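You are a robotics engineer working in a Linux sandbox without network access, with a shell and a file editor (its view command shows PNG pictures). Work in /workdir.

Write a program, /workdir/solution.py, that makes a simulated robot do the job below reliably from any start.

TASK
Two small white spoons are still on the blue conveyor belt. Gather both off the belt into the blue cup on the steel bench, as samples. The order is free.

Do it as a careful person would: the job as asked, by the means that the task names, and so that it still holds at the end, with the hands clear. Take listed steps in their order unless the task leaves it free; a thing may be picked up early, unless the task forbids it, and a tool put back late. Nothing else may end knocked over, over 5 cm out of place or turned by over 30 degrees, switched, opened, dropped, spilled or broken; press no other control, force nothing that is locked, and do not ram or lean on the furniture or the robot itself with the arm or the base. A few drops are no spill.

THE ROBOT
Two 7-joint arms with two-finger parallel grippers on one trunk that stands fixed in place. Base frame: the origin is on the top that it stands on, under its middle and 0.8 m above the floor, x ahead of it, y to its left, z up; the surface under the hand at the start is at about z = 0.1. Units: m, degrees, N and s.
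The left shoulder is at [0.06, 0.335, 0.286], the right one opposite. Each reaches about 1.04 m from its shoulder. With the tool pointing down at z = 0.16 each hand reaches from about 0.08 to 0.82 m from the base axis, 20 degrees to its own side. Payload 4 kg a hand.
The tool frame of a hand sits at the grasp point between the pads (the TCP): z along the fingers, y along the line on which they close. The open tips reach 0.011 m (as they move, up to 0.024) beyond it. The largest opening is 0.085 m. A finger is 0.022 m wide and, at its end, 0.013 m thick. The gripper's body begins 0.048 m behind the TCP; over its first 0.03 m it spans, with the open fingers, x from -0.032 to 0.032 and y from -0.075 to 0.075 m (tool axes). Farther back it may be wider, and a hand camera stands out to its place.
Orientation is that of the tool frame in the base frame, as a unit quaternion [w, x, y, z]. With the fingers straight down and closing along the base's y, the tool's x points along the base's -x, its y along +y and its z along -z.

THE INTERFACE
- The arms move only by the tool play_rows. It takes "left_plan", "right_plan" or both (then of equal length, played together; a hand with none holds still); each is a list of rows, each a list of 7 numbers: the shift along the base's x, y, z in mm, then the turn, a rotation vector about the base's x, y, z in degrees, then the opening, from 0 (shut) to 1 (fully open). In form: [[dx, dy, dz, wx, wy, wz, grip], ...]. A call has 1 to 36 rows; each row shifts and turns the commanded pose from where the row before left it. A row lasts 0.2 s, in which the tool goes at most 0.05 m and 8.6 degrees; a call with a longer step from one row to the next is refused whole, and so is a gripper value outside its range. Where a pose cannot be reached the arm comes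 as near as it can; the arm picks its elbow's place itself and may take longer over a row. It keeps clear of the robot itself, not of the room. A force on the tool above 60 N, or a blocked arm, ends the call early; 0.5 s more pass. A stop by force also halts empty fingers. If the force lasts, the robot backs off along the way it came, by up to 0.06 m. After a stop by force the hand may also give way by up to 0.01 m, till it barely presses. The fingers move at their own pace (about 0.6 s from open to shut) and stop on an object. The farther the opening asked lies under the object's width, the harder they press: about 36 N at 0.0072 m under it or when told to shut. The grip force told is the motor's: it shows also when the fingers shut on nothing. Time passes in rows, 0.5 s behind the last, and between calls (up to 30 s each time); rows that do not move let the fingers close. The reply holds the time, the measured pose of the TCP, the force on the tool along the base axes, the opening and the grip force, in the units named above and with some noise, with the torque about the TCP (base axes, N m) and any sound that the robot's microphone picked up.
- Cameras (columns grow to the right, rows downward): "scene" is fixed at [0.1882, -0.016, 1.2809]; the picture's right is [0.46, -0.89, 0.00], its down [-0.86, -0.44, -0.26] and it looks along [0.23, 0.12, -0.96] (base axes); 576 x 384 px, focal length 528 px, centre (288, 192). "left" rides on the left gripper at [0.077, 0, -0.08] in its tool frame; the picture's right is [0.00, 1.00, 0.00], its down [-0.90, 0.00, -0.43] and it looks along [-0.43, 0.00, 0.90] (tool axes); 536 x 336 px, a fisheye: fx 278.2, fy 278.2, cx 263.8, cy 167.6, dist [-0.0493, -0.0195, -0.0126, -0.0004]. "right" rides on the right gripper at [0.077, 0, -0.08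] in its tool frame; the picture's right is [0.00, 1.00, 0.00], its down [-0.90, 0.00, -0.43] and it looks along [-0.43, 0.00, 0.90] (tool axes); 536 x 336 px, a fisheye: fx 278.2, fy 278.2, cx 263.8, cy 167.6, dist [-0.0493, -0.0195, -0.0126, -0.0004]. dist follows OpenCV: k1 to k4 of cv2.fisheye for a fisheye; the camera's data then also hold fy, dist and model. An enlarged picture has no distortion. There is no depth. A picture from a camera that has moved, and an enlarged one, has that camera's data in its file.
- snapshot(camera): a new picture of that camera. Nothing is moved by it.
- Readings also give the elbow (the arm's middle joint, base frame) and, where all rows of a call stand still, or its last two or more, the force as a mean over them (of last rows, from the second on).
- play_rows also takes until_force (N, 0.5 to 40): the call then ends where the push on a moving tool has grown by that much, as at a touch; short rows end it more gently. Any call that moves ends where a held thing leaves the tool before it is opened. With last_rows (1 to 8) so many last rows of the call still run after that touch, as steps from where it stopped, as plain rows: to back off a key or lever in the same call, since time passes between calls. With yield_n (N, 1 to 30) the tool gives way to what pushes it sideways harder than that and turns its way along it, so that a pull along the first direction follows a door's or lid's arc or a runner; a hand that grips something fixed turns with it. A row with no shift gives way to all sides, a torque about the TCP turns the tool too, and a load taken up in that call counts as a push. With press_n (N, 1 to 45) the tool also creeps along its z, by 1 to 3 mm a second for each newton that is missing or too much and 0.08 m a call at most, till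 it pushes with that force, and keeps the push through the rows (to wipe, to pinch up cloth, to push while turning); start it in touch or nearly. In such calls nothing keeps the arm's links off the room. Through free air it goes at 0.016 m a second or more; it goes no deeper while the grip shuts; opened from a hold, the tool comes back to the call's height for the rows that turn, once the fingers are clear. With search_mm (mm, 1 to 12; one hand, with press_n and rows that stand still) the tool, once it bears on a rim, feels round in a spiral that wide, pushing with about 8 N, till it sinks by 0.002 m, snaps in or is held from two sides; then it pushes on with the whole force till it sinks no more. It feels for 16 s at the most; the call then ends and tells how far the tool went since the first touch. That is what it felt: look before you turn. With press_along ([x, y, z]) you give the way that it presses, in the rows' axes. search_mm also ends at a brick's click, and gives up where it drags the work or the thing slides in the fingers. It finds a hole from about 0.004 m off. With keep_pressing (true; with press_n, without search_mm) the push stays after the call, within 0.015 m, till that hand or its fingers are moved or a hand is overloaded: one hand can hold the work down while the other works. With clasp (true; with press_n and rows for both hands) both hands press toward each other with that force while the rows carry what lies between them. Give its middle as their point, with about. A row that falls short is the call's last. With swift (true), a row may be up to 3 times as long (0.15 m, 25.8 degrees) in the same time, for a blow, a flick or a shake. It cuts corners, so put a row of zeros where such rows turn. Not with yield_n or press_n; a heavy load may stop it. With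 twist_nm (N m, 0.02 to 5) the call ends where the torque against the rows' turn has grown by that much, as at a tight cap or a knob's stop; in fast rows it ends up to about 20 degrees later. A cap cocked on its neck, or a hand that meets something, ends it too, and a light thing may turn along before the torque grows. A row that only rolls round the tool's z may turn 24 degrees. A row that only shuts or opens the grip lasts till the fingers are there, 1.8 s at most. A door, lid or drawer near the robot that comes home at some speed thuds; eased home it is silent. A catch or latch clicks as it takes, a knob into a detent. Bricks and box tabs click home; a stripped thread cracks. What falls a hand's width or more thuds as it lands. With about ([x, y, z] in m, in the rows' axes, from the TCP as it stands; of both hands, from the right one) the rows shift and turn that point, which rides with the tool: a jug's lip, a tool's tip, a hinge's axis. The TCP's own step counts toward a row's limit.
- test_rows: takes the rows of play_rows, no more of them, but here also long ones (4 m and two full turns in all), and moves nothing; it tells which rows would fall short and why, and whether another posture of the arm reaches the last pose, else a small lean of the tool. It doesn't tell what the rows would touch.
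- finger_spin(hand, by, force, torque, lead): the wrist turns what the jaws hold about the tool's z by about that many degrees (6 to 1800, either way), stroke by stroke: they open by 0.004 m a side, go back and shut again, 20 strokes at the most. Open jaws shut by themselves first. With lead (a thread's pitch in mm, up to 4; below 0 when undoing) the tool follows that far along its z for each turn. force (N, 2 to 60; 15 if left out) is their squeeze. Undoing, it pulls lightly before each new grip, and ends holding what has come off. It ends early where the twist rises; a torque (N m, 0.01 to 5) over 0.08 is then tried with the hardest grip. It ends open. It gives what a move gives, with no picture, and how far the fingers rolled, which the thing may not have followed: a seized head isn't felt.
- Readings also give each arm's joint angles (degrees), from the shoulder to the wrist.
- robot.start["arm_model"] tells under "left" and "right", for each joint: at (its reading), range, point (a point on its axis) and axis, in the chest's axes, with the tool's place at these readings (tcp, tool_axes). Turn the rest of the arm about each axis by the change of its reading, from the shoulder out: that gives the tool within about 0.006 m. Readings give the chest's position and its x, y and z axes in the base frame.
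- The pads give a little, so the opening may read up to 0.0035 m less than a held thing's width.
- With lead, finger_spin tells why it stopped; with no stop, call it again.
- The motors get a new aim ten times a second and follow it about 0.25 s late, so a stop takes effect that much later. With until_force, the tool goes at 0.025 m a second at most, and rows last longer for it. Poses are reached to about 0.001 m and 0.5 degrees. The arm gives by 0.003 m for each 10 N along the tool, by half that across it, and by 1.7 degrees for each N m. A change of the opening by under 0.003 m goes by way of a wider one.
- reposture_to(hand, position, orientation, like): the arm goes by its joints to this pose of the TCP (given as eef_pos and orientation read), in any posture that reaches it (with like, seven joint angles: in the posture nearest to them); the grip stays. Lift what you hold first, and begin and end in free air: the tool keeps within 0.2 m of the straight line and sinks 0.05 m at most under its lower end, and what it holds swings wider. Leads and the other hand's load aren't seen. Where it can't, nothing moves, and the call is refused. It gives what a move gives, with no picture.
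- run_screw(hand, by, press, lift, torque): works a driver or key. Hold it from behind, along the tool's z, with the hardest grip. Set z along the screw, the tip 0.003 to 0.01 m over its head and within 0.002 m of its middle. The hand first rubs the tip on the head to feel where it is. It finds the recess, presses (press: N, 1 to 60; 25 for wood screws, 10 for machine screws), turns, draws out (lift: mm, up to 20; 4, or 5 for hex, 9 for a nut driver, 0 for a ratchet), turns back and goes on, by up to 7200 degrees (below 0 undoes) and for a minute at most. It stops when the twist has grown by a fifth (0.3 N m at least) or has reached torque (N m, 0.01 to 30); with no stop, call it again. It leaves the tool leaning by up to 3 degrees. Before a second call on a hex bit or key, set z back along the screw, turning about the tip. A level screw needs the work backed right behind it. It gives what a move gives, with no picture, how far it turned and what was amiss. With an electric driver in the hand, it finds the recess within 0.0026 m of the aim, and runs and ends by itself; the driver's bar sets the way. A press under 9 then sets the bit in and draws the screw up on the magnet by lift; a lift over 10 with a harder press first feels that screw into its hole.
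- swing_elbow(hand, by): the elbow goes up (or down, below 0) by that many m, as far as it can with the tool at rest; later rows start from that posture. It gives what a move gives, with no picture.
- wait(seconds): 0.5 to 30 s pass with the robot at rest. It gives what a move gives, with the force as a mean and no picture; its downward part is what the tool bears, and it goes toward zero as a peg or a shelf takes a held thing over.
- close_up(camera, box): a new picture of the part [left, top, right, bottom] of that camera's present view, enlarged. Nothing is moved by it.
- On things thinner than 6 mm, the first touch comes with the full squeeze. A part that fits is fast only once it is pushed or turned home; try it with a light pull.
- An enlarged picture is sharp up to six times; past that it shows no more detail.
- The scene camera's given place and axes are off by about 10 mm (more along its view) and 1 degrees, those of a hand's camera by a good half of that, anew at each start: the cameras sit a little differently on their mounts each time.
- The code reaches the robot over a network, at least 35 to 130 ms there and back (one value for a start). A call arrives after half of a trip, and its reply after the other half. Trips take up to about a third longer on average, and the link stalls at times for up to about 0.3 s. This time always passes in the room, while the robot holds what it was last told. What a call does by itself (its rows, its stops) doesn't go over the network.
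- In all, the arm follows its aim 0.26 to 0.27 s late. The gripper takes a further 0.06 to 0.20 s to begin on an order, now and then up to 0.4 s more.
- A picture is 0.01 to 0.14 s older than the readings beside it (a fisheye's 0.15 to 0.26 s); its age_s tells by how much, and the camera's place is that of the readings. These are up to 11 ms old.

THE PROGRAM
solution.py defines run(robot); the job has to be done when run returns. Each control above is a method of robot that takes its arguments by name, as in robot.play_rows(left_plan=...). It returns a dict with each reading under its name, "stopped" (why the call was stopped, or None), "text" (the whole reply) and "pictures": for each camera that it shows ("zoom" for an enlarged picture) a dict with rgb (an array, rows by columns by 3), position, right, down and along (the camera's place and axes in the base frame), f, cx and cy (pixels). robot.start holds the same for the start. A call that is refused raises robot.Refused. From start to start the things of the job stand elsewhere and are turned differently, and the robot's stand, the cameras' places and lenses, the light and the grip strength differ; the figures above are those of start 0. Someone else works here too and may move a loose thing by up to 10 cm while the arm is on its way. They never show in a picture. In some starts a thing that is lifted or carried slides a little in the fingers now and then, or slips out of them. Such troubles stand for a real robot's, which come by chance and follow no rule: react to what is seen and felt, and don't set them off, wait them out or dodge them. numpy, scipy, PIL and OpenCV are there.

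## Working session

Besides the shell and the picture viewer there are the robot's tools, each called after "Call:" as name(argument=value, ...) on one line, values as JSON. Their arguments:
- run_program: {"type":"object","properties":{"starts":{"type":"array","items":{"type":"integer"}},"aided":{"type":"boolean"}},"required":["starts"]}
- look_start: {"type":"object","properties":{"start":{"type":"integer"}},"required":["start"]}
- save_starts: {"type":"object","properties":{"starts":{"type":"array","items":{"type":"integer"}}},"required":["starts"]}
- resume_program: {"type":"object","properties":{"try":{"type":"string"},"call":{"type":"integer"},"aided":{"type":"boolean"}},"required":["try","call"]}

Start 0 reads:
time_s: 0.0
left_eef_pos: [0.412, 0.2042, 0.2998]
left_orientation: [0.0, 0.0, 1.0, 0.0]
left_force: [-0.2, 0.0, -0.8]
left_wrist_torque: [0.01, 0.0, 0.01]
left_width: 0.0852
left_gripper_force: 0.1
left_joint angles: [-1.3, 11.6, -25.3, 96.2, 5.1, 73.4, 154.9]
left_elbow: [0.1405, 0.339, 0.7006]
right_eef_pos: [0.4383, -0.139, 0.3333]
right_orientation: [0.0, 0.0, 1.0, 0.0]
right_force: [0.7, -0.6, 0.2]
right_wrist_torque: [0.01, -0.01, -0.02]
right_width: 0.0852
right_gripper_force: 0.0
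right_joint angles: [-1.7, 20.1, -40.9, 82.2, 13.1, 82.5, 140.9]
right_elbow: [0.2029, -0.3406, 0.6801]
chest position: [0.0, -0.0, 0.286]
chest axes: [[1.0, 0.0, 0.0], [0.0, 1.0, 0.0], [0.0, 0.0, 1.0]]
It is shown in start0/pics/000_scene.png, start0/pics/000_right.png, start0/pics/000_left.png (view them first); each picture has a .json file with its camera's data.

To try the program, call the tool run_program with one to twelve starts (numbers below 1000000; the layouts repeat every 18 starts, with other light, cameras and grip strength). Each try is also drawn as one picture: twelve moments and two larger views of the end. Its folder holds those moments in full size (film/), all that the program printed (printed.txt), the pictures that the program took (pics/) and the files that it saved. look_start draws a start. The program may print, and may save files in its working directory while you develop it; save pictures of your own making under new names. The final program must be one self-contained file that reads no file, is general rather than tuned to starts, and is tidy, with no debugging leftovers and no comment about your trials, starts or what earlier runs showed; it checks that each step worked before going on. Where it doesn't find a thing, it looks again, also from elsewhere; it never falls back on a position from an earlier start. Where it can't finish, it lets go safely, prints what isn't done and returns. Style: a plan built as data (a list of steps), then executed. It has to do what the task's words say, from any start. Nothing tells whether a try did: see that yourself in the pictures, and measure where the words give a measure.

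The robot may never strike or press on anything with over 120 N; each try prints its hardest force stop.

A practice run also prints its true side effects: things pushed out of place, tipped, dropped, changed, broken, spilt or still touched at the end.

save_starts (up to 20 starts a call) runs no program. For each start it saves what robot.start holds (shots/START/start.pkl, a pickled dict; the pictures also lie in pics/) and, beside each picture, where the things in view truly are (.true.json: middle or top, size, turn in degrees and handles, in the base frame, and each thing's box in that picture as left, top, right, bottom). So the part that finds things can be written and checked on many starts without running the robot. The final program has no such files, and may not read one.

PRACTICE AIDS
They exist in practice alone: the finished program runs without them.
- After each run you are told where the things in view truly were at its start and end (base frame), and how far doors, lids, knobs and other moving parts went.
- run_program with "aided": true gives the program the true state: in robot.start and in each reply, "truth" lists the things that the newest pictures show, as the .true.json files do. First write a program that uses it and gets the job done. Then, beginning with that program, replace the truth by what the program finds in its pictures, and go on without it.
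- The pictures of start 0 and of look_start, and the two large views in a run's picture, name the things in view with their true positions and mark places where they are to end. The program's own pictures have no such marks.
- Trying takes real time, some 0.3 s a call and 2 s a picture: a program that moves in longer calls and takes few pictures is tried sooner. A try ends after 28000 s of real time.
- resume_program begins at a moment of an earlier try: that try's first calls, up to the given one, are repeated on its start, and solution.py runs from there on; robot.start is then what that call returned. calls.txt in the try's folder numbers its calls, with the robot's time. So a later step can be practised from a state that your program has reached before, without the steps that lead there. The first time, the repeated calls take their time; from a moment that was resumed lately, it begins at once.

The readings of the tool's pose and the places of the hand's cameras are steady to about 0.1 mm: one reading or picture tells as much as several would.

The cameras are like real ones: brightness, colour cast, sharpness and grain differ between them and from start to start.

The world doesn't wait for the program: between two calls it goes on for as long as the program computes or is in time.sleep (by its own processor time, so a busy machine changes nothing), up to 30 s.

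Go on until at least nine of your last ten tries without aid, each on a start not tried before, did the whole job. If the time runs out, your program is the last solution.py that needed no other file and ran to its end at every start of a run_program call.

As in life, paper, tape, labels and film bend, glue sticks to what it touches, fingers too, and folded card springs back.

```bash
cd /workdir; ls -laR . | head -50; cat start0/pics/*.json; nproc; python3 --version; python3 -c "import cv2, scipy, numpy; print(cv2.__version__, scipy.__version__, numpy.__version__)"
```

```text
.:
total 16
drwxr-xr-x  4 agent agent 4096 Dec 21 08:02 .
drwxr-xr-x 22 root  root  4096 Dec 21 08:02 ..
drwxr-xr-x  2 agent agent 4096 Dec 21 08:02 pics
drwxr-xr-x  3 agent agent 4096 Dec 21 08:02 start0

./pics:
total 8
drwxr-xr-x 2 agent agent 4096 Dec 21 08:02 .
drwxr-xr-x 4 agent agent 4096 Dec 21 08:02 ..

./start0:
total 12
drwxr-xr-x 3 agent agent 4096 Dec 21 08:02 .
drwxr-xr-x 4 agent agent 4096 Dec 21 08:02 ..
drwxr-xr-x 2 agent agent 4096 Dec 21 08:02 pics

./start0/pics:
total 944
drwxr-xr-x 2 agent agent   4096 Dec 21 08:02 .
drwxr-xr-x 3 agent agent   4096 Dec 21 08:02 ..
-rw-r--r-- 1 agent agent    275 Jan  1  1970 000_left.json
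-rw-r--r-- 1 agent agent 279894 Jan  1  1970 000_left.png
-rw-r--r-- 1 agent agent    273 Jan  1  1970 000_right.json
-rw-r--r-- 1 agent agent 272127 Jan  1  1970 000_right.png
-rw-r--r-- 1 agent agent    198 Jan  1  1970 000_scene.json
-rw-r--r-- 1 agent agent 385821 Jan  1  1970 000_scene.png
{"position": [0.3346, 0.2049, 0.3801], "right": [-0.0024, 1.0, -0.0013], "down": [0.9021, 0.0028, 0.4314], "along": [0.4314, -0.0001, -0.9021], "f": 278.2, "cx": 263.8, "cy": 167.6, "fy": 278.2, "dist": [-0.0493, -0.0195, -0.0126, -0.0004], "model": "fisheye", "age_s": 0.24}{"position": [0.3621, -0.139, 0.4126], "right": [-0.0029, 1.0, -0.001], "down": [0.9022, 0.0031, 0.4313], "along": [0.4313, 0.0004, -0.9022], "f": 278.2, "cx": 263.8, "cy": 167.6, "fy": 278.2, "dist": [-0.0493, -0.0195, -0.0126, -0.0004], "model": "fisheye", "age_s": 0.26}{"position": [0.1882, -0.016, 1.2809], "right": [0.4607, -0.8875, 0.0], "down": [-0.8562, -0.4445, -0.2634], "along": [0.2337, 0.1213, -0.9647], "f": 527.5, "cx": 288.0, "cy": 192.0, "age_s": 0.083}2
Python 3.13.15
4.12.0 1.16.1 2.3.5
```

View /workdir/start0/pics/000_scene.png

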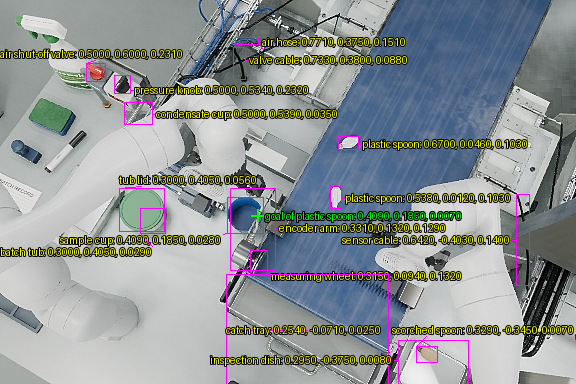

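View /workdir/start0/pics/000_right.png

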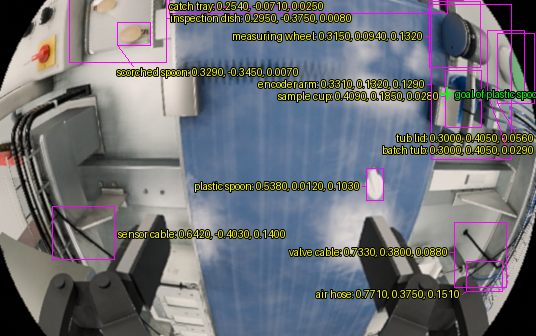

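View /workdir/start0/pics/000_left.png

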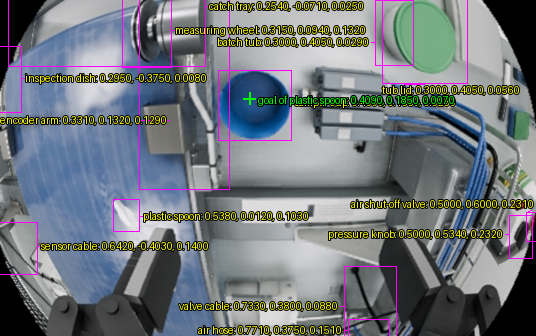

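Call:
save_starts(starts=[0,1,2,3,4,5,6,7,8,9,10,11,12,13,14,15,16,17])

```text
shots/0: start.pkl, pics/000_scene.true.json, pics/000_right.true.json, pics/000_left.true.json
shots/1: start.pkl, pics/000_scene.true.json, pics/000_right.true.json, pics/000_left.true.json
shots/2: start.pkl, pics/000_scene.true.json, pics/000_right.true.json, pics/000_left.true.json
shots/3: start.pkl, pics/000_scene.true.json, pics/000_right.true.json, pics/000_left.true.json
shots/4: start.pkl, pics/000_scene.true.json, pics/000_right.true.json, pics/000_left.true.json
shots/5: start.pkl, pics/000_scene.true.json, pics/000_right.true.json, pics/000_left.true.json
shots/6: start.pkl, pics/000_scene.true.json, pics/000_right.true.json, pics/000_left.true.json
shots/7: start.pkl, pics/000_scene.true.json, pics/000_right.true.json, pics/000_left.true.json
shots/8: start.pkl, pics/000_scene.true.json, pics/000_right.true.json, pics/000_left.true.json
shots/9: start.pkl, pics/000_scene.true.json, pics/000_right.true.json, pics/000_left.true.json
shots/10: start.pkl, pics/000_scene.true.json, pics/000_right.true.json, pics/000_left.true.json
shots/11: start.pkl, pics/000_scene.true.json, pics/000_right.true.json, pics/000_left.true.json
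shots/12: start.pkl, pics/000_scene.true.json, pics/000_right.true.json, pics/000_left.true.json
shots/13: start.pkl, pics/000_scene.true.json, pics/000_right.true.json, pics/000_left.true.json
shots/14: start.pkl, pics/000_scene.true.json, pics/000_right.true.json, pics/000_left.true.json
shots/15: start.pkl, pics/000_scene.true.json, pics/000_right.true.json, pics/000_left.true.json
shots/16: start.pkl, pics/000_scene.true.json, pics/000_right.true.json, pics/000_left.true.json
shots/17: start.pkl, pics/000_scene.true.json, pics/000_right.true.json, pics/000_left.true.json
```

```bash
cd /workdir; ls shots/0 shots/0/pics; cat shots/0/pics/000_scene.true.json; echo; python3 -c "
import pickle,pprint
s=pickle.load(open('shots/0/start.pkl','rb'))
for k,v in s.items():
    if k=='pictures':
        for c,p in v.items(): print(c,{a:(b.shape if a=='rgb' else b) for a,b in p.items()})
    else: print(k,repr(v))
"
```

```text
shots/0:
pics
start.pkl

shots/0/pics:
000_left.json
000_left.png
000_left.true.json
000_right.json
000_right.png
000_right.true.json
000_scene.json
000_scene.png
000_scene.true.json
{"time_s": 0.0, "things": [{"name": "plastic spoon", "centre": [0.538, 0.012, 0.103], "size": [0.052, 0.026, 0.006], "yaw": 22.0, "tilt": 180, "foot_top_z": [0.1, 0.106], "box": [330, 186, 341, 208]}, {"name": "sample cup", "centre": [0.409, 0.185, 0.028], "size": [0.084, 0.082, 0.055], "yaw": -28.0, "tilt": 0, "foot_top_z": [0.0, 0.055], "box": [227, 197, 263, 233]}, {"name": "plastic spoon", "centre": [0.67, 0.046, 0.103], "size": [0.052, 0.026, 0.006], "yaw": -35.0, "tilt": 0, "foot_top_z": [0.1, 0.106], "box": [338, 136, 358, 149]}, {"name": "encoder arm", "centre": [0.331, 0.132, 0.129], "handles": [[0.315, 0.132, 0.132]], "moves": "turns", "axis": [0.0, 1.0, 0.0], "pivot":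 [0.47, 0.146, 0.112], "now": -0.0, "shut_open": [0.0, 100.0], "box": [230, 188, 275, 270]}, {"name": "measuring wheel", "centre": [0.315, 0.094, 0.132], "moves": "turns", "axis": [0.0, -1.0, 0.0], "pivot": [0.315, 0.093, 0.132], "now": -0.0, "shut_open": [0.0, 360.0], "box": [250, 250, 267, 275]}, {"name": "tub lid", "centre": [0.3, 0.405, 0.056], "size": [0.106, 0.106, 0.01], "yaw": -90.0, "tilt": 0, "foot_top_z": [0.052, 0.061], "box": [119, 188, 164, 231]}, {"name": "pressure knob", "centre": [0.5, 0.534, 0.232], "handles": [[0.5, 0.534, 0.237]], "moves": "turns", "axis": [0.0, 0.0, -1.0], "pivot": [0.5, 0.534, 0.224], "now": 180.0, "shut_open": [0.0, 180.0], "box": [114, 75, 130, 93]}, {"name": "batch tub", "centre": [0.3, 0.405, 0.029], "size": [0.098, 0.098, 0.057], "yaw": -90.0, "tilt": 0, "foot_top_z": [0.0, 0.057], "box": [140, 208, 165, 233]}, {"name": "catch tray", "centre": [0.254, -0.071, 0.025], "size": [0.37, 0.201, 0.05], "yaw": -90.0, "tilt": 0, "foot_top_z": [0.0, 0.05], "handles": [[0.162, -0.071, 0.034]], "box": [226, 274, 388, 384]}, {"name": "sensor cable", "centre": [0.642, -0.403, 0.14], "corners": [[0.746, -0.358, 0.108], [0.746, -0.358, 0.108], [0.535, -0.427, 0.185], [0.535, -0.427, 0.185]], "top_z": 0.185, "box": [516, 194, 529, 285]}, {"name": "scorched spoon", "centre": [0.329, -0.345, 0.007], "size": [0.052, 0.026, 0.006], "yaw": -93.0, "tilt": 0, "foot_top_z": [0.004, 0.01], "box": [416, 346, 437, 362]}, {"name": "air shut-off valve", "centre": [0.5, 0.6, 0.231], "handles": [[0.5, 0.6, 0.237]], "moves": "turns", "axis": [0.0, 0.0, -1.0], "pivot": [0.5, 0.6, 0.224], "now": 90.0, "shut_open": [0.0, 90.0], "box": [86, 63, 105, 81]}, {"name": "valve cable", "centre": [0.733, 0.38, 0.088], "corners": [[0.74, 0.379, 0.004], [0.725, 0.387, 0.172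], [0.725, 0.387, 0.172], [0.74, 0.379, 0.004]], "top_z": 0.172, "box": [233, 47, 245, 79]}, {"name": "air hose", "centre": [0.771, 0.375, 0.151], "corners": [[0.8, 0.37, 0.104], [0.73, 0.385, 0.188], [0.73, 0.385, 0.188], [0.8, 0.37, 0.104]], "top_z": 0.188, "box": [235, 37, 258, 44]}, {"name": "inspection dish", "centre": [0.295, -0.375, 0.008], "size": [0.135, 0.11, 0.016], "yaw": -90.0, "tilt": 0, "foot_top_z": [0.0, 0.016], "box": [398, 340, 468, 384]}, {"name": "condensate cup", "centre": [0.5, 0.539, 0.035], "size": [0.068, 0.066, 0.07], "yaw": -90.0, "tilt": 0, "foot_top_z": [0.0, 0.07], "box": [124, 102, 152, 124]}]}
stopped None
text 'time_s: 0.0\nleft_eef_pos: [0.412, 0.2042, 0.2998]\nleft_orientation: [0.0, 0.0, 1.0, 0.0]\nleft_force: [-0.2, 0.0, -0.8]\nleft_wrist_torque: [0.01, 0.0, 0.01]\nleft_width: 0.0852\nleft_gripper_force: 0.1\nleft_joint angles: [-1.3, 11.6, -25.3, 96.2, 5.1, 73.4, 154.9]\nleft_elbow: [0.1405, 0.339, 0.7006]\nright_eef_pos: [0.4383, -0.139, 0.3333]\nright_orientation: [0.0, 0.0, 1.0, 0.0]\nright_force: [0.7, -0.6, 0.2]\nright_wrist_torque: [0.01, -0.01, -0.02]\nright_width: 0.0852\nright_gripper_force: 0.0\nright_joint angles: [-1.7, 20.1, -40.9, 82.2, 13.1, 82.5, 140.9]\nright_elbow: [0.2029, -0.3406, 0.6801]\nchest position: [0.0, -0.0, 0.286]\nchest axes: [[1.0, 0.0, 0.0], [0.0, 1.0, 0.0], [0.0, 0.0, 1.0]]'
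time_s 0.0
left_eef_pos [0.412, 0.2042, 0.2998]
left_orientation [0.0, 0.0, 1.0, 0.0]
left_force [-0.2, 0.0, -0.8]
left_wrist_torque [0.01, 0.0, 0.01]
left_width 0.0852
left_gripper_force 0.1
left_joint angles [-1.3, 11.6, -25.3, 96.2, 5.1, 73.4, 154.9]
left_elbow [0.1405, 0.339, 0.7006]
right_eef_pos [0.4383, -0.139, 0.3333]
right_orientation [0.0, 0.0, 1.0, 0.0]
right_force [0.7, -0.6, 0.2]
right_wrist_torque [0.01, -0.01, -0.02]
right_width 0.0852
right_gripper_force 0.0
right_joint angles [-1.7, 20.1, -40.9, 82.2, 13.1, 82.5, 140.9]
right_elbow [0.2029, -0.3406, 0.6801]
chest position [0.0, -0.0, 0.286]
chest axes [[1.0, 0.0, 0.0], [0.0, 1.0, 0.0], [0.0, 0.0, 1.0]]
scene {'position': array([ 0.1882, -0.016 ,  1.2809]), 'right': array([ 0.4607, -0.8875,  0.    ]), 'down': array([-0.8562, -0.4445, -0.2634]), 'along': array([ 0.2337,  0.1213, -0.9647]), 'f': 527.5, 'cx': 288.0, 'cy': 192.0, 'age_s': 0.083, 'rgb': (384, 576, 3)}
right {'position': array([ 0.3621, -0.139 ,  0.4126]), 'right': array([-0.0029,  1.    , -0.001 ]), 'down': array([0.9022, 0.0031, 0.4313]), 'along': array([ 4.313e-01,  4.000e-04, -9.022e-01]), 'f': 278.2, 'cx': 263.8, 'cy': 167.6, 'fy': 278.2, 'dist': array([-0.0493, -0.0195, -0.0126, -0.0004]), 'model': 'fisheye', 'age_s': 0.26, 'rgb': (336, 536, 3)}
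left {'position': array([0.3346, 0.2049, 0.3801]), 'right': array([-0.0024,  1.    , -0.0013]), 'down': array([0.9021, 0.0028, 0.4314]), 'along': array([ 4.314e-01, -1.000e-04, -9.021e-01]), 'f': 278.2, 'cx': 263.8, 'cy': 167.6, 'fy': 278.2, 'dist': array([-0.0493, -0.0195, -0.0126, -0.0004]), 'model': 'fisheye', 'age_s': 0.24, 'rgb': (336, 536, 3)}
arm_model {'left': {'at': [-1.27, 11.6, -25.3, 96.16, 5.15, 73.38, 154.94], 'range': [[-175.0, 175.0], [-126.0, 126.0], [-175.0, 175.0], [2.0, 145.0], [-175.0, 175.0], [-117.0, 117.0], [-175.0, 175.0]], 'point': [[0.06, 0.33, -0.1283], [0.0599, 0.3354, 0.0], [0.102, 0.3427, 0.2061], [0.1418, 0.3378, 0.4127], [0.3202, 0.2474, 0.3537], [0.4121, 0.2043, 0.3234], [0.412, 0.2041, 0.1559]], 'axis': [[0.0, 0.0, -1.0], [-0.0221, 0.9998, 0.0], [0.2011, 0.0044, 0.9796], [0.3985, 0.9131, -0.0859], [0.8681, -0.4058, -0.286], [0.4235, 0.9059, 0.0001], [0.0001, 0.0, -1.0]], 'slides': [False, False, False, False, False, False, False], 'tcp': [0.412, 0.2041, 0.0139], 'tool_axes': [[-1.0, 0.0, -0.0001], [0.0, 1.0, 0.0], [0.0001, 0.0, -1.0]]}, 'right': {'at': [-1.7, 20.11, -40.89, 82.21, 13.12, 82.51, 140.86], 'range': [[-175.0, 175.0], [-126.0, 126.0], [-175.0, 175.0], [2.0, 145.0], [-175.0, 175.0], [-117.0, 117.0], [-175.0, 175.0]], 'point': [[0.06, -0.33, -0.1283], [0.0598, -0.3354, 0.0], [0.132, -0.3439, 0.1976], [0.2005, -0.3411, 0.3966], [0.3569, -0.2057, 0.3709], [0.4383, -0.1392, 0.3571], [0.4382, -0.139, 0.1896]], 'axis': [[0.0, 0.0, 1.0], [0.0296, 0.9996, 0.0], [-0.3437, 0.0102, -0.939], [-0.5921, 0.7738, 0.2251], [-0.7688, -0.6261, 0.1302], [-0.6315, 0.7754, 0.0001], [-0.0001, -0.0002, 1.0]], 'slides': [False, False, False, False, False, False, False], 'tcp': [0.4382, -0.139, 0.0476], 'tool_axes': [[-1.0, -0.0004, -0.0001], [-0.0004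, 1.0, 0.0002], [0.0001, 0.0002, -1.0]]}}
```

```bash
cd /workdir; cat > tab.py <<'E'
import json,pickle,sys,glob,os
for d in sorted(glob.glob('shots/*'),key=lambda s:int(s.split('/')[1])):
    s=pickle.load(open(d+'/start.pkl','rb'))
    T={}
    for c in ('scene','left','right'):
        for t in json.load(open(f'{d}/pics/000_{c}.true.json'))['things']:
            T.setdefault((t['name'],tuple(t['centre'])),[t,[]])[1].append(c[0])
    print(d,s['left_eef_pos'],s['right_eef_pos'],s['pictures']['scene']['position'],s['pictures']['scene']['f'])
    for (n,c),(t,cs) in T.items():
        if n in('plastic spoon','sample cup','measuring wheel','scorched spoon','batch tub','catch tray'): print('   ',n,c,t.get('size'),t.get('yaw'),t.get('tilt'),t.get('foot_top_z'),cs)
E
python3 tab.py
python3 -c "
from PIL import Image
for k in range(3):
    M=Image.new('RGB',(576*3,384*2))
    for i in range(6):
        M.paste(Image.open(f'shots/{k*6+i}/pics/000_scene.png'),(576*(i%3),384*(i//3)))
    M.save(f'm_scene{k}.png')
"
```

```text
shots/0 [0.412, 0.2042, 0.2998] [0.4383, -0.139, 0.3333] [ 0.1882 -0.016   1.2809] 527.5
    plastic spoon (0.538, 0.012, 0.103) [0.052, 0.026, 0.006] 22.0 180 [0.1, 0.106] ['s', 'l', 'r']
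    sample cup (0.409, 0.185, 0.028) [0.084, 0.082, 0.055] -28.0 0 [0.0, 0.055] ['s', 'l', 'r']
    plastic spoon (0.67, 0.046, 0.103) [0.052, 0.026, 0.006] -35.0 0 [0.1, 0.106] ['s', 'l', 'r']
    measuring wheel (0.315, 0.094, 0.132) None None None None ['s', 'l', 'r']
    batch tub (0.3, 0.405, 0.029) [0.098, 0.098, 0.057] -90.0 0 [0.0, 0.057] ['s', 'l', 'r']
    catch tray (0.254, -0.071, 0.025) [0.37, 0.201, 0.05] -90.0 0 [0.0, 0.05] ['s', 'l', 'r']
    scorched spoon (0.329, -0.345, 0.007) [0.052, 0.026, 0.006] -93.0 0 [0.004, 0.01] ['s', 'l', 'r']
shots/1 [0.4268, 0.1709, 0.3357] [0.4246, -0.1769, 0.3346] [0.3345 0.0352 1.0288] 410.6
    plastic spoon (0.588, -0.038, 0.103) [0.052, 0.026, 0.006] 22.0 180 [0.1, 0.106] ['s', 'l', 'r']
    sample cup (0.139, 0.003, 0.028) [0.084, 0.082, 0.055] 12.0 0 [0.0, 0.055] ['s', 'l', 'r']
    plastic spoon (0.522, -0.039, 0.103) [0.052, 0.026, 0.006] -87.0 0 [0.1, 0.106] ['s', 'l', 'r']
    measuring wheel (0.365, 0.044, 0.132) None None None None ['s', 'l', 'r']
    catch tray (0.304, -0.121, 0.025) [0.37, 0.201, 0.05] -90.0 0 [0.0, 0.05] ['s', 'l', 'r']
    batch tub (0.35, 0.355, 0.029) [0.098, 0.098, 0.057] -90.0 0 [0.0, 0.057] ['s', 'l', 'r']
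    scorched spoon (0.379, -0.395, 0.007) [0.052, 0.026, 0.006] -93.0 0 [0.004, 0.01] ['s', 'l', 'r']
    scorched spoon (0.314, -0.456, 0.007) [0.052, 0.026, 0.006] 86.0 0 [0.004, 0.01] ['s', 'l', 'r']
shots/2 [0.3932, 0.238, 0.3079] [0.4958, -0.2233, 0.3095] [0.2531 0.0998 0.9155] 386.0
    plastic spoon (0.538, -0.038, 0.103) [0.052, 0.026, 0.006] 22.0 180 [0.1, 0.106] ['s', 'l', 'r']
    sample cup (0.455, 0.16, 0.028) [0.084, 0.082, 0.055] 61.0 0 [0.0, 0.055] ['s', 'l', 'r']
    plastic spoon (0.64, -0.025, 0.103) [0.052, 0.026, 0.006] 132.0 0 [0.1, 0.106] ['s', 'l', 'r']
    measuring wheel (0.315, 0.044, 0.132) None None None None ['s', 'l', 'r']
    batch tub (0.3, 0.355, 0.029) [0.098, 0.098, 0.057] -90.0 0 [0.0, 0.057] ['s', 'l', 'r']
    scorched spoon (0.329, -0.395, 0.007) [0.052, 0.026, 0.006] -93.0 0 [0.004, 0.01] ['s', 'l', 'r']
    catch tray (0.254, -0.121, 0.025) [0.37, 0.201, 0.05] -90.0 0 [0.0, 0.05] ['s', 'l', 'r']
shots/3 [0.3563, 0.1205, 0.3739] [0.4208, -0.1856, 0.3497] [ 0.2195 -0.0257  1.1154] 405.8
    plastic spoon (0.588, -0.038, 0.103) [0.052, 0.026, 0.006] 22.0 180 [0.1, 0.106] ['s', 'l', 'r']
    sample cup (0.167, 0.193, 0.028) [0.084, 0.082, 0.055] -158.0 0 [0.0, 0.055] ['s', 'l', 'r']
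    plastic spoon (0.675, -0.197, 0.103) [0.052, 0.026, 0.006] -46.0 0 [0.1, 0.106] ['s', 'l', 'r']
    measuring wheel (0.365, 0.044, 0.132) None None None None ['s', 'l', 'r']
    catch tray (0.304, -0.121, 0.025) [0.37, 0.201, 0.05] -90.0 0 [0.0, 0.05] ['s', 'l', 'r']
    scorched spoon (0.379, -0.395, 0.007) [0.052, 0.026, 0.006] -93.0 0 [0.004, 0.01] ['s', 'l', 'r']
    batch tub (0.35, 0.355, 0.029) [0.098, 0.098, 0.057] -90.0 0 [0.0, 0.057] ['s', 'l', 'r']
shots/4 [0.4257, 0.1737, 0.349] [0.4763, -0.2613, 0.3131] [-0.0521  0.101   1.0098] 317.5
    plastic spoon (0.538, -0.038, 0.103) [0.052, 0.026, 0.006] 22.0 180 [0.1, 0.106] ['s', 'l', 'r']
    sample cup (0.139, 0.196, 0.028) [0.084, 0.082, 0.055] 78.0 0 [0.0, 0.055] ['s', 'l', 'r']
    plastic spoon (0.511, -0.168, 0.103) [0.052, 0.026, 0.006] 79.0 0 [0.1, 0.106] ['s', 'l', 'r']
    measuring wheel (0.315, 0.044, 0.132) None None None None ['s', 'l', 'r']
    scorched spoon (0.329, -0.395, 0.007) [0.052, 0.026, 0.006] -93.0 0 [0.004, 0.01] ['s', 'l', 'r']
    catch tray (0.254, -0.121, 0.025) [0.37, 0.201, 0.05] -90.0 0 [0.0, 0.05] ['s', 'l', 'r']
    batch tub (0.3, 0.355, 0.029) [0.098, 0.098, 0.057] -90.0 0 [0.0, 0.057] ['s', 'l', 'r']
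    scorched spoon (0.264, -0.456, 0.007) [0.052, 0.026, 0.006] 86.0 0 [0.004, 0.01] ['s', 'l', 'r']
shots/5 [0.4531, -0.079, 0.3205] [0.3761, -0.4752, 0.3587] [-0.0043 -0.1203  1.1029] 273.9
    plastic spoon (0.587, -0.388, 0.103) [0.052, 0.026, 0.006] 22.0 180 [0.1, 0.106] ['s', 'l', 'r']
    sample cup (0.109, -0.061, 0.028) [0.084, 0.082, 0.055] -7.0 0 [0.0, 0.055] ['s', 'l', 'r']
    plastic spoon (0.687, -0.468, 0.103) [0.052, 0.026, 0.006] -14.0 0 [0.1, 0.106] ['s', 'l', 'r']
    measuring wheel (0.365, -0.306, 0.132) None None None None ['s', 'l', 'r']
    batch tub (0.35, 0.005, 0.029) [0.098, 0.098, 0.057] -90.0 0 [0.0, 0.057] ['s', 'l', 'r']
    catch tray (0.304, -0.471, 0.025) [0.37, 0.201, 0.05] -90.0 0 [0.0, 0.05] ['s', 'l', 'r']
    scorched spoon (0.379, -0.745, 0.007) [0.052, 0.026, 0.006] -93.0 0 [0.004, 0.01] ['s', 'l', 'r']
shots/6 [0.508, 0.1935, 0.2861] [0.4608, -0.2879, 0.3091] [ 0.0782 -0.1103  1.1076] 464.5
    plastic spoon (0.538, -0.038, 0.103) [0.052, 0.026, 0.006] 22.0 180 [0.1, 0.106] ['s', 'l', 'r']
    sample cup (0.049, 0.209, 0.028) [0.084, 0.082, 0.055] -163.0 0 [0.0, 0.055] ['s', 'l', 'r']
    plastic spoon (0.501, -0.252, 0.103) [0.052, 0.026, 0.006] -67.0 0 [0.1, 0.106] ['s', 'l', 'r']
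    measuring wheel (0.315, 0.044, 0.132) None None None None ['s', 'l', 'r']
    scorched spoon (0.329, -0.395, 0.007) [0.052, 0.026, 0.006] -93.0 0 [0.004, 0.01] ['s', 'l', 'r']
    batch tub (0.3, 0.355, 0.029) [0.098, 0.098, 0.057] -90.0 0 [0.0, 0.057] ['s', 'l', 'r']
shots/7 [0.5418, -0.0403, 0.3252] [0.4664, -0.5079, 0.3157] [ 0.1811 -0.056   1.0995] 267.7
    plastic spoon (0.588, -0.388, 0.103) [0.052, 0.026, 0.006] 22.0 180 [0.1, 0.106] ['s', 'l', 'r']
    sample cup (0.202, -0.032, 0.028) [0.084, 0.082, 0.055] -161.0 0 [0.0, 0.055] ['s', 'l', 'r']
    plastic spoon (0.567, -0.537, 0.103) [0.052, 0.026, 0.006] -73.0 0 [0.1, 0.106] ['s', 'l', 'r']
    measuring wheel (0.365, -0.306, 0.132) None None None None ['s', 'l', 'r']
    catch tray (0.304, -0.471, 0.025) [0.37, 0.201, 0.05] -90.0 0 [0.0, 0.05] ['s', 'l', 'r']
    batch tub (0.35, 0.005, 0.029) [0.098, 0.098, 0.057] -90.0 0 [0.0, 0.057] ['s', 'l', 'r']
    scorched spoon (0.379, -0.745, 0.007) [0.052, 0.026, 0.006] -93.0 0 [0.004, 0.01] ['s', 'l', 'r']
shots/8 [0.5432, -0.0184, 0.3267] [0.3866, -0.559, 0.3481] [ 0.1889 -0.3011  1.1338] 420.0
    plastic spoon (0.587, -0.388, 0.103) [0.052, 0.026, 0.006] 22.0 180 [0.1, 0.106] ['s', 'l', 'r']
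    sample cup (0.159, -0.013, 0.028) [0.084, 0.082, 0.055] 175.0 0 [0.0, 0.055] ['s', 'l', 'r']
    plastic spoon (0.571, -0.483, 0.103) [0.052, 0.026, 0.006] 139.0 0 [0.1, 0.106] ['s', 'l', 'r']
    measuring wheel (0.365, -0.306, 0.132) None None None None ['s', 'l', 'r']
    catch tray (0.304, -0.471, 0.025) [0.37, 0.201, 0.05] -90.0 0 [0.0, 0.05] ['s', 'l', 'r']
    batch tub (0.35, 0.005, 0.029) [0.098, 0.098, 0.057] -90.0 0 [0.0, 0.057] ['s', 'l', 'r']
    scorched spoon (0.379, -0.745, 0.007) [0.052, 0.026, 0.006] -93.0 0 [0.004, 0.01] ['s', 'l', 'r']
shots/9 [0.3306, 0.1794, 0.368] [0.4415, -0.1279, 0.3219] [0.1172 0.0367 1.0684] 300.4
    plastic spoon (0.588, 0.012, 0.103) [0.052, 0.026, 0.006] 22.0 180 [0.1, 0.106] ['s', 'l', 'r']
    sample cup (0.062, 0.131, 0.028) [0.084, 0.082, 0.055] 60.0 0 [0.0, 0.055] ['s', 'l', 'r']
    plastic spoon (0.507, 0.022, 0.103) [0.052, 0.026, 0.006] 110.0 0 [0.1, 0.106] ['s', 'l', 'r']
    measuring wheel (0.365, 0.094, 0.132) None None None None ['s', 'l', 'r']
    catch tray (0.304, -0.071, 0.025) [0.37, 0.201, 0.05] -90.0 0 [0.0, 0.05] ['s', 'l', 'r']
    scorched spoon (0.379, -0.345, 0.007) [0.052, 0.026, 0.006] -93.0 0 [0.004, 0.01] ['s', 'l', 'r']
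    batch tub (0.35, 0.405, 0.029) [0.098, 0.098, 0.057] -90.0 0 [0.0, 0.057] ['s', 'l', 'r']
    scorched spoon (0.314, -0.406, 0.007) [0.052, 0.026, 0.006] 86.0 0 [0.004, 0.01] ['s', 'l', 'r']
shots/10 [0.3479, 0.1431, 0.3877] [0.4904, -0.2345, 0.3221] [ 0.0306 -0.1481  1.0138] 455.3
    plastic spoon (0.538, -0.038, 0.103) [0.052, 0.026, 0.006] 22.0 180 [0.1, 0.106] ['s', 'l', 'r']
    sample cup (0.139, 0.217, 0.028) [0.084, 0.082, 0.055] 28.0 0 [0.0, 0.055] ['s', 'l', 'r']
    plastic spoon (0.538, -0.117, 0.103) [0.052, 0.026, 0.006] -26.0 0 [0.1, 0.106] ['s', 'l', 'r']
    measuring wheel (0.315, 0.044, 0.132) None None None None ['s', 'l', 'r']
    scorched spoon (0.329, -0.395, 0.007) [0.052, 0.026, 0.006] -93.0 0 [0.004, 0.01] ['s', 'l', 'r']
    catch tray (0.254, -0.121, 0.025) [0.37, 0.201, 0.05] -90.0 0 [0.0, 0.05] ['s', 'l', 'r']
    batch tub (0.3, 0.355, 0.029) [0.098, 0.098, 0.057] -90.0 0 [0.0, 0.057] ['s', 'l', 'r']
    scorched spoon (0.264, -0.456, 0.007) [0.052, 0.026, 0.006] 86.0 0 [0.004, 0.01] ['s', 'l', 'r']
shots/11 [0.4276, 0.1693, 0.3478] [0.4292, -0.1654, 0.3036] [ 0.1091 -0.0527  0.9661] 527.5
    plastic spoon (0.538, -0.038, 0.103) [0.052, 0.026, 0.006] 22.0 180 [0.1, 0.106] ['s', 'l', 'r']
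    sample cup (0.258, 0.207, 0.028) [0.084, 0.082, 0.055] 45.0 0 [0.0, 0.055] ['s', 'l', 'r']
    plastic spoon (0.454, -0.147, 0.103) [0.052, 0.026, 0.006] 113.0 0 [0.1, 0.106] ['s', 'l', 'r']
    measuring wheel (0.315, 0.044, 0.132) None None None None ['s', 'l', 'r']
    catch tray (0.254, -0.121, 0.025) [0.37, 0.201, 0.05] -90.0 0 [0.0, 0.05] ['s', 'l', 'r']
    scorched spoon (0.329, -0.395, 0.007) [0.052, 0.026, 0.006] -93.0 0 [0.004, 0.01] ['s', 'l', 'r']
    batch tub (0.3, 0.355, 0.029) [0.098, 0.098, 0.057] -90.0 0 [0.0, 0.057] ['s', 'l', 'r']
    scorched spoon (0.264, -0.456, 0.007) [0.052, 0.026, 0.006] 86.0 0 [0.004, 0.01] ['s', 'l', 'r']
shots/12 [0.4332, 0.1538, 0.3127] [0.4127, -0.2031, 0.3353] [0.1875 0.1475 1.079 ] 356.9
    plastic spoon (0.588, -0.038, 0.103) [0.052, 0.026, 0.006] 22.0 180 [0.1, 0.106] ['s', 'l', 'r']
    sample cup (0.139, 0.14, 0.028) [0.084, 0.082, 0.055] -63.0 0 [0.0, 0.055] ['s', 'l', 'r']
    plastic spoon (0.618, -0.211, 0.103) [0.052, 0.026, 0.006] -156.0 0 [0.1, 0.106] ['s', 'l', 'r']
    measuring wheel (0.365, 0.044, 0.132) None None None None ['s', 'l', 'r']
    catch tray (0.304, -0.121, 0.025) [0.37, 0.201, 0.05] -90.0 0 [0.0, 0.05] ['s', 'l', 'r']
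    batch tub (0.35, 0.355, 0.029) [0.098, 0.098, 0.057] -90.0 0 [0.0, 0.057] ['s', 'l', 'r']
    scorched spoon (0.379, -0.395, 0.007) [0.052, 0.026, 0.006] -93.0 0 [0.004, 0.01] ['s', 'l', 'r']
    scorched spoon (0.314, -0.456, 0.007) [0.052, 0.026, 0.006] 86.0 0 [0.004, 0.01] ['s', 'l', 'r']
shots/13 [0.455, -0.0675, 0.3926] [0.3931, -0.6091, 0.2925] [ 0.0057 -0.2736  1.1063] 495.6
    plastic spoon (0.588, -0.388, 0.103) [0.052, 0.026, 0.006] 22.0 180 [0.1, 0.106] ['s', 'l', 'r']
    sample cup (0.199, 0.011, 0.028) [0.084, 0.082, 0.055] -21.0 0 [0.0, 0.055] ['s', 'l', 'r']
    plastic spoon (0.496, -0.368, 0.103) [0.052, 0.026, 0.006] 39.0 0 [0.1, 0.106] ['s', 'l', 'r']
    scorched spoon (0.379, -0.745, 0.007) [0.052, 0.026, 0.006] -93.0 0 [0.004, 0.01] ['s', 'l', 'r']
    catch tray (0.304, -0.471, 0.025) [0.37, 0.201, 0.05] -90.0 0 [0.0, 0.05] ['s', 'l', 'r']
    measuring wheel (0.365, -0.306, 0.132) None None None None ['s', 'l', 'r']
    scorched spoon (0.314, -0.806, 0.007) [0.052, 0.026, 0.006] 86.0 0 [0.004, 0.01] ['s', 'l', 'r']
shots/14 [0.43, 0.1627, 0.3382] [0.4247, -0.1758, 0.3728] [0.0158 0.2481 1.4448] 461.9
    plastic spoon (0.538, 0.012, 0.103) [0.052, 0.026, 0.006] 22.0 180 [0.1, 0.106] ['s', 'l', 'r']
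    sample cup (0.041, 0.16, 0.028) [0.084, 0.082, 0.055] -104.0 0 [0.0, 0.055] ['s', 'l', 'r']
    plastic spoon (0.62, -0.154, 0.103) [0.052, 0.026, 0.006] -47.0 0 [0.1, 0.106] ['s', 'l', 'r']
    measuring wheel (0.315, 0.094, 0.132) None None None None ['s', 'l', 'r']
    catch tray (0.254, -0.071, 0.025) [0.37, 0.201, 0.05] -90.0 0 [0.0, 0.05] ['s', 'l', 'r']
    scorched spoon (0.329, -0.345, 0.007) [0.052, 0.026, 0.006] -93.0 0 [0.004, 0.01] ['s', 'l', 'r']
    batch tub (0.3, 0.405, 0.029) [0.098, 0.098, 0.057] -90.0 0 [0.0, 0.057] ['s', 'l', 'r']
shots/15 [0.4344, 0.3264, 0.3677] [0.4529, -0.0792, 0.3738] [-0.0371 -0.0177  0.9851] 498.5
    plastic spoon (0.538, 0.012, 0.103) [0.052, 0.026, 0.006] 22.0 180 [0.1, 0.106] ['s', 'l', 'r']
    sample cup (0.176, 0.249, 0.028) [0.084, 0.082, 0.055] -112.0 0 [0.0, 0.055] ['s', 'l', 'r']
    plastic spoon (0.569, -0.055, 0.103) [0.052, 0.026, 0.006] -80.0 0 [0.1, 0.106] ['s', 'l', 'r']
    measuring wheel (0.315, 0.094, 0.132) None None None None ['s', 'l', 'r']
    batch tub (0.3, 0.405, 0.029) [0.098, 0.098, 0.057] -90.0 0 [0.0, 0.057] ['s', 'l', 'r']
    catch tray (0.254, -0.071, 0.025) [0.37, 0.201, 0.05] -90.0 0 [0.0, 0.05] ['s', 'l', 'r']
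shots/16 [0.3839, 0.2527, 0.3803] [0.355, -0.1248, 0.3837] [-0.0185  0.249   0.9798] 336.3
    plastic spoon (0.538, 0.012, 0.103) [0.052, 0.026, 0.006] 22.0 180 [0.1, 0.106] ['s', 'l', 'r']
    sample cup (0.188, 0.242, 0.028) [0.084, 0.082, 0.055] -67.0 0 [0.0, 0.055] ['s', 'l', 'r']
    plastic spoon (0.548, -0.098, 0.103) [0.052, 0.026, 0.006] -29.0 0 [0.1, 0.106] ['s', 'l', 'r']
    measuring wheel (0.315, 0.094, 0.132) None None None None ['s', 'l', 'r']
    catch tray (0.254, -0.071, 0.025) [0.37, 0.201, 0.05] -90.0 0 [0.0, 0.05] ['s', 'l', 'r']
    batch tub (0.3, 0.405, 0.029) [0.098, 0.098, 0.057] -90.0 0 [0.0, 0.057] ['s', 'l', 'r']
    scorched spoon (0.329, -0.345, 0.007) [0.052, 0.026, 0.006] -93.0 0 [0.004, 0.01] ['s', 'l', 'r']
shots/17 [0.4226, 0.182, 0.3172] [0.4415, -0.1286, 0.2965] [-0.1155  0.1058  0.9812] 311.3
    plastic spoon (0.538, -0.038, 0.103) [0.052, 0.026, 0.006] 22.0 180 [0.1, 0.106] ['s', 'l', 'r']
    sample cup (0.098, 0.189, 0.028) [0.084, 0.082, 0.055] -168.0 0 [0.0, 0.055] ['s', 'l', 'r']
    plastic spoon (0.412, -0.097, 0.103) [0.052, 0.026, 0.006] 144.0 0 [0.1, 0.106] ['s', 'l', 'r']
    measuring wheel (0.315, 0.044, 0.132) None None None None ['s', 'l', 'r']
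    catch tray (0.254, -0.121, 0.025) [0.37, 0.201, 0.05] -90.0 0 [0.0, 0.05] ['s', 'l', 'r']
    batch tub (0.3, 0.355, 0.029) [0.098, 0.098, 0.057] -90.0 0 [0.0, 0.057] ['s', 'l', 'r']
    scorched spoon (0.329, -0.395, 0.007) [0.052, 0.026, 0.006] -93.0 0 [0.004, 0.01] ['s', 'l', 'r']
```

View /workdir/m_scene0.png

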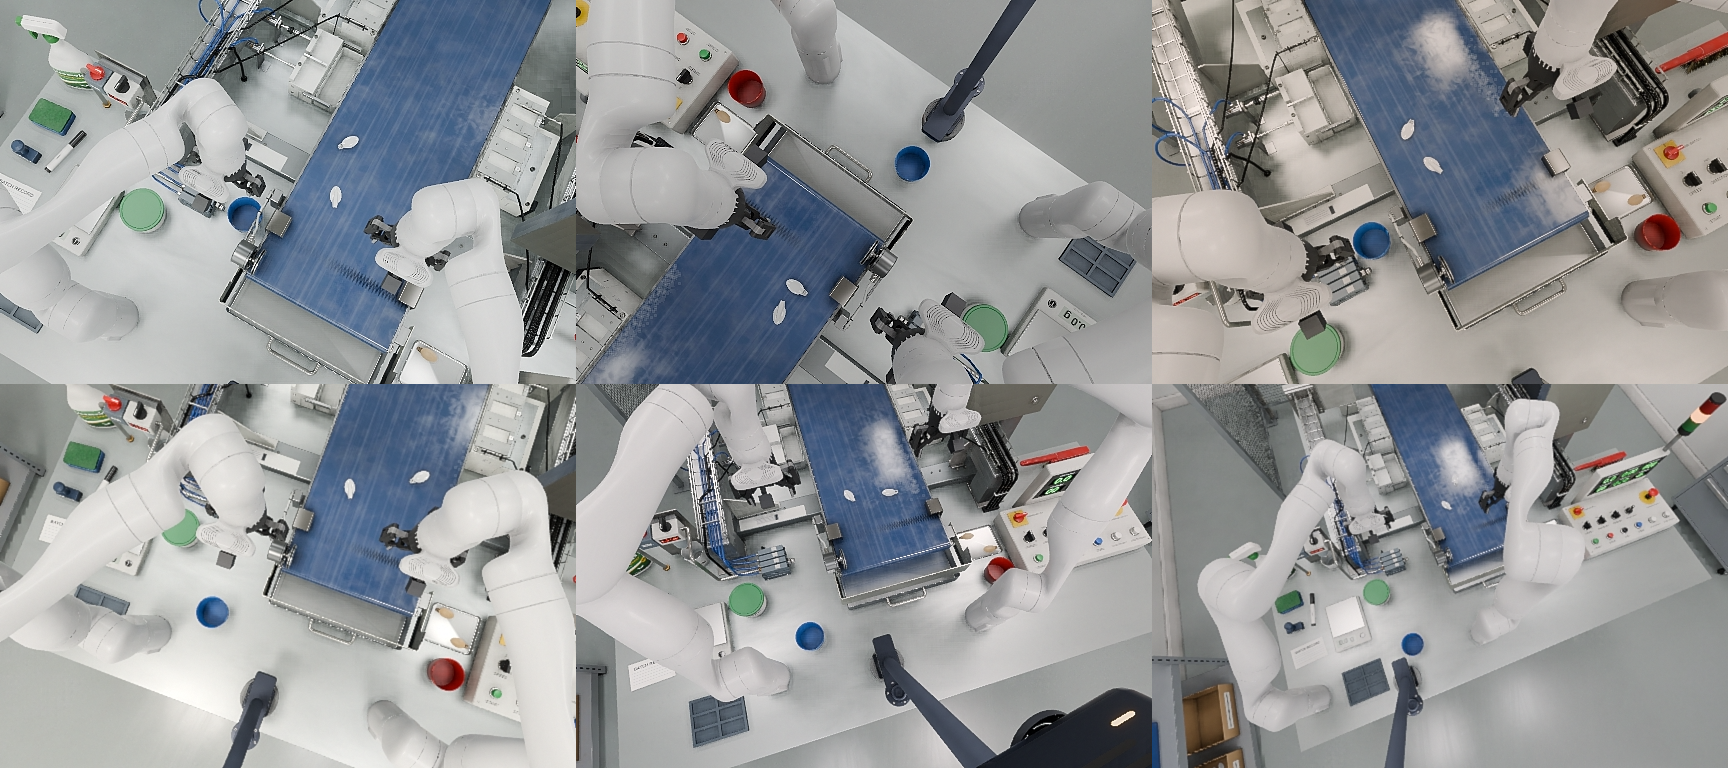

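View /workdir/m_scene1.png

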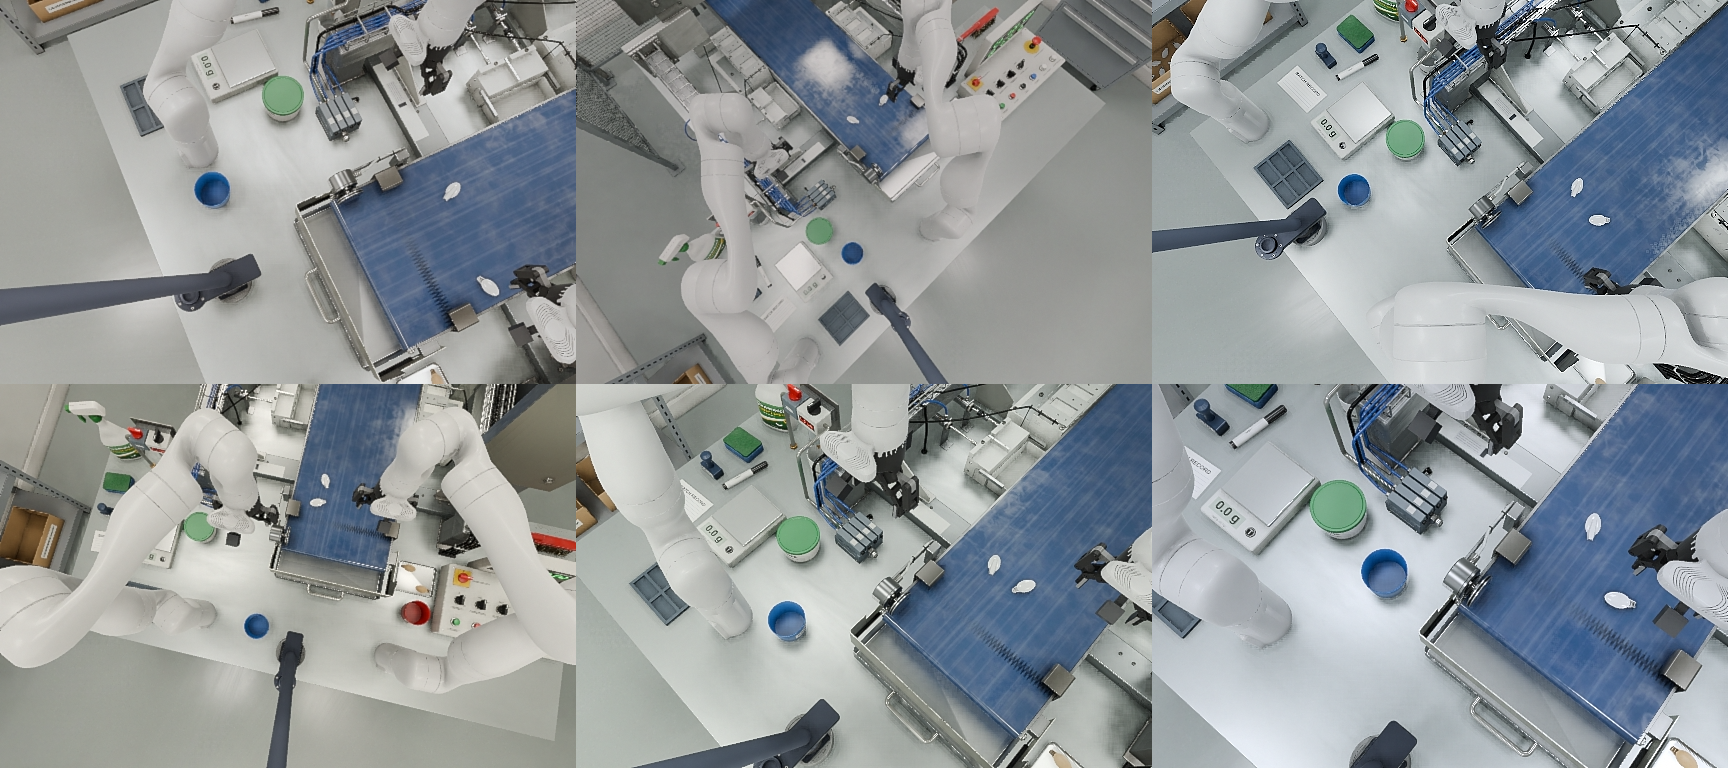

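View /workdir/m_scene2.png

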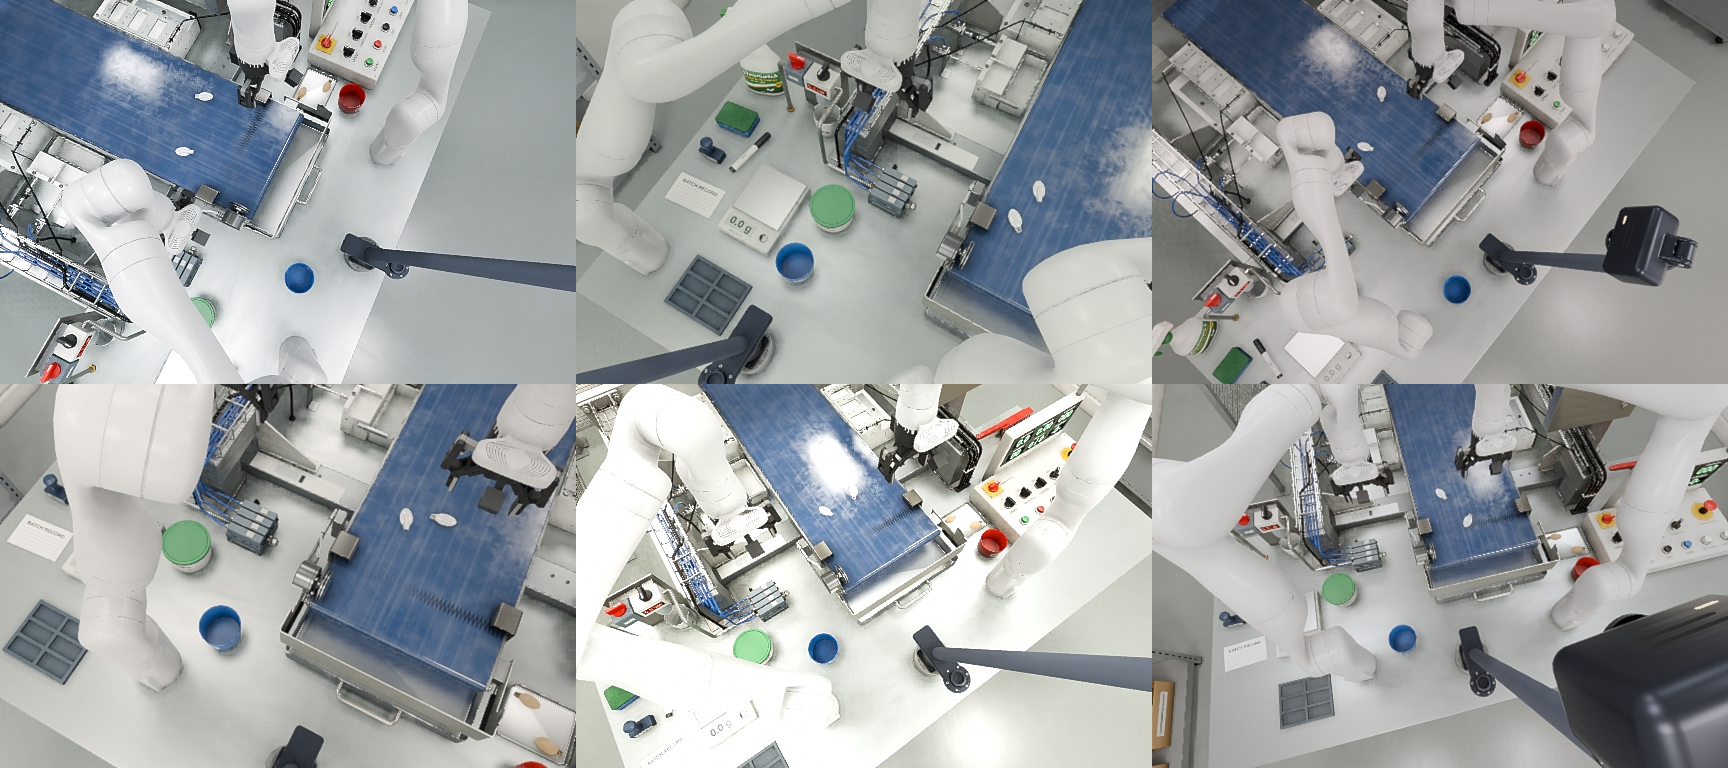

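```bash
cd /workdir; python3 -c "
from PIL import Image
for c in ('left','right'):
  for k in range(2):
    M=Image.new('RGB',(536*3,336*3))
    for i in range(9):
        M.paste(Image.open(f'shots/{k*9+i}/pics/000_{c}.png'),(536*(i%3),336*(i//3)))
    M.save(f'm_{c}{k}.png')
"
```

```text
(no output)
```

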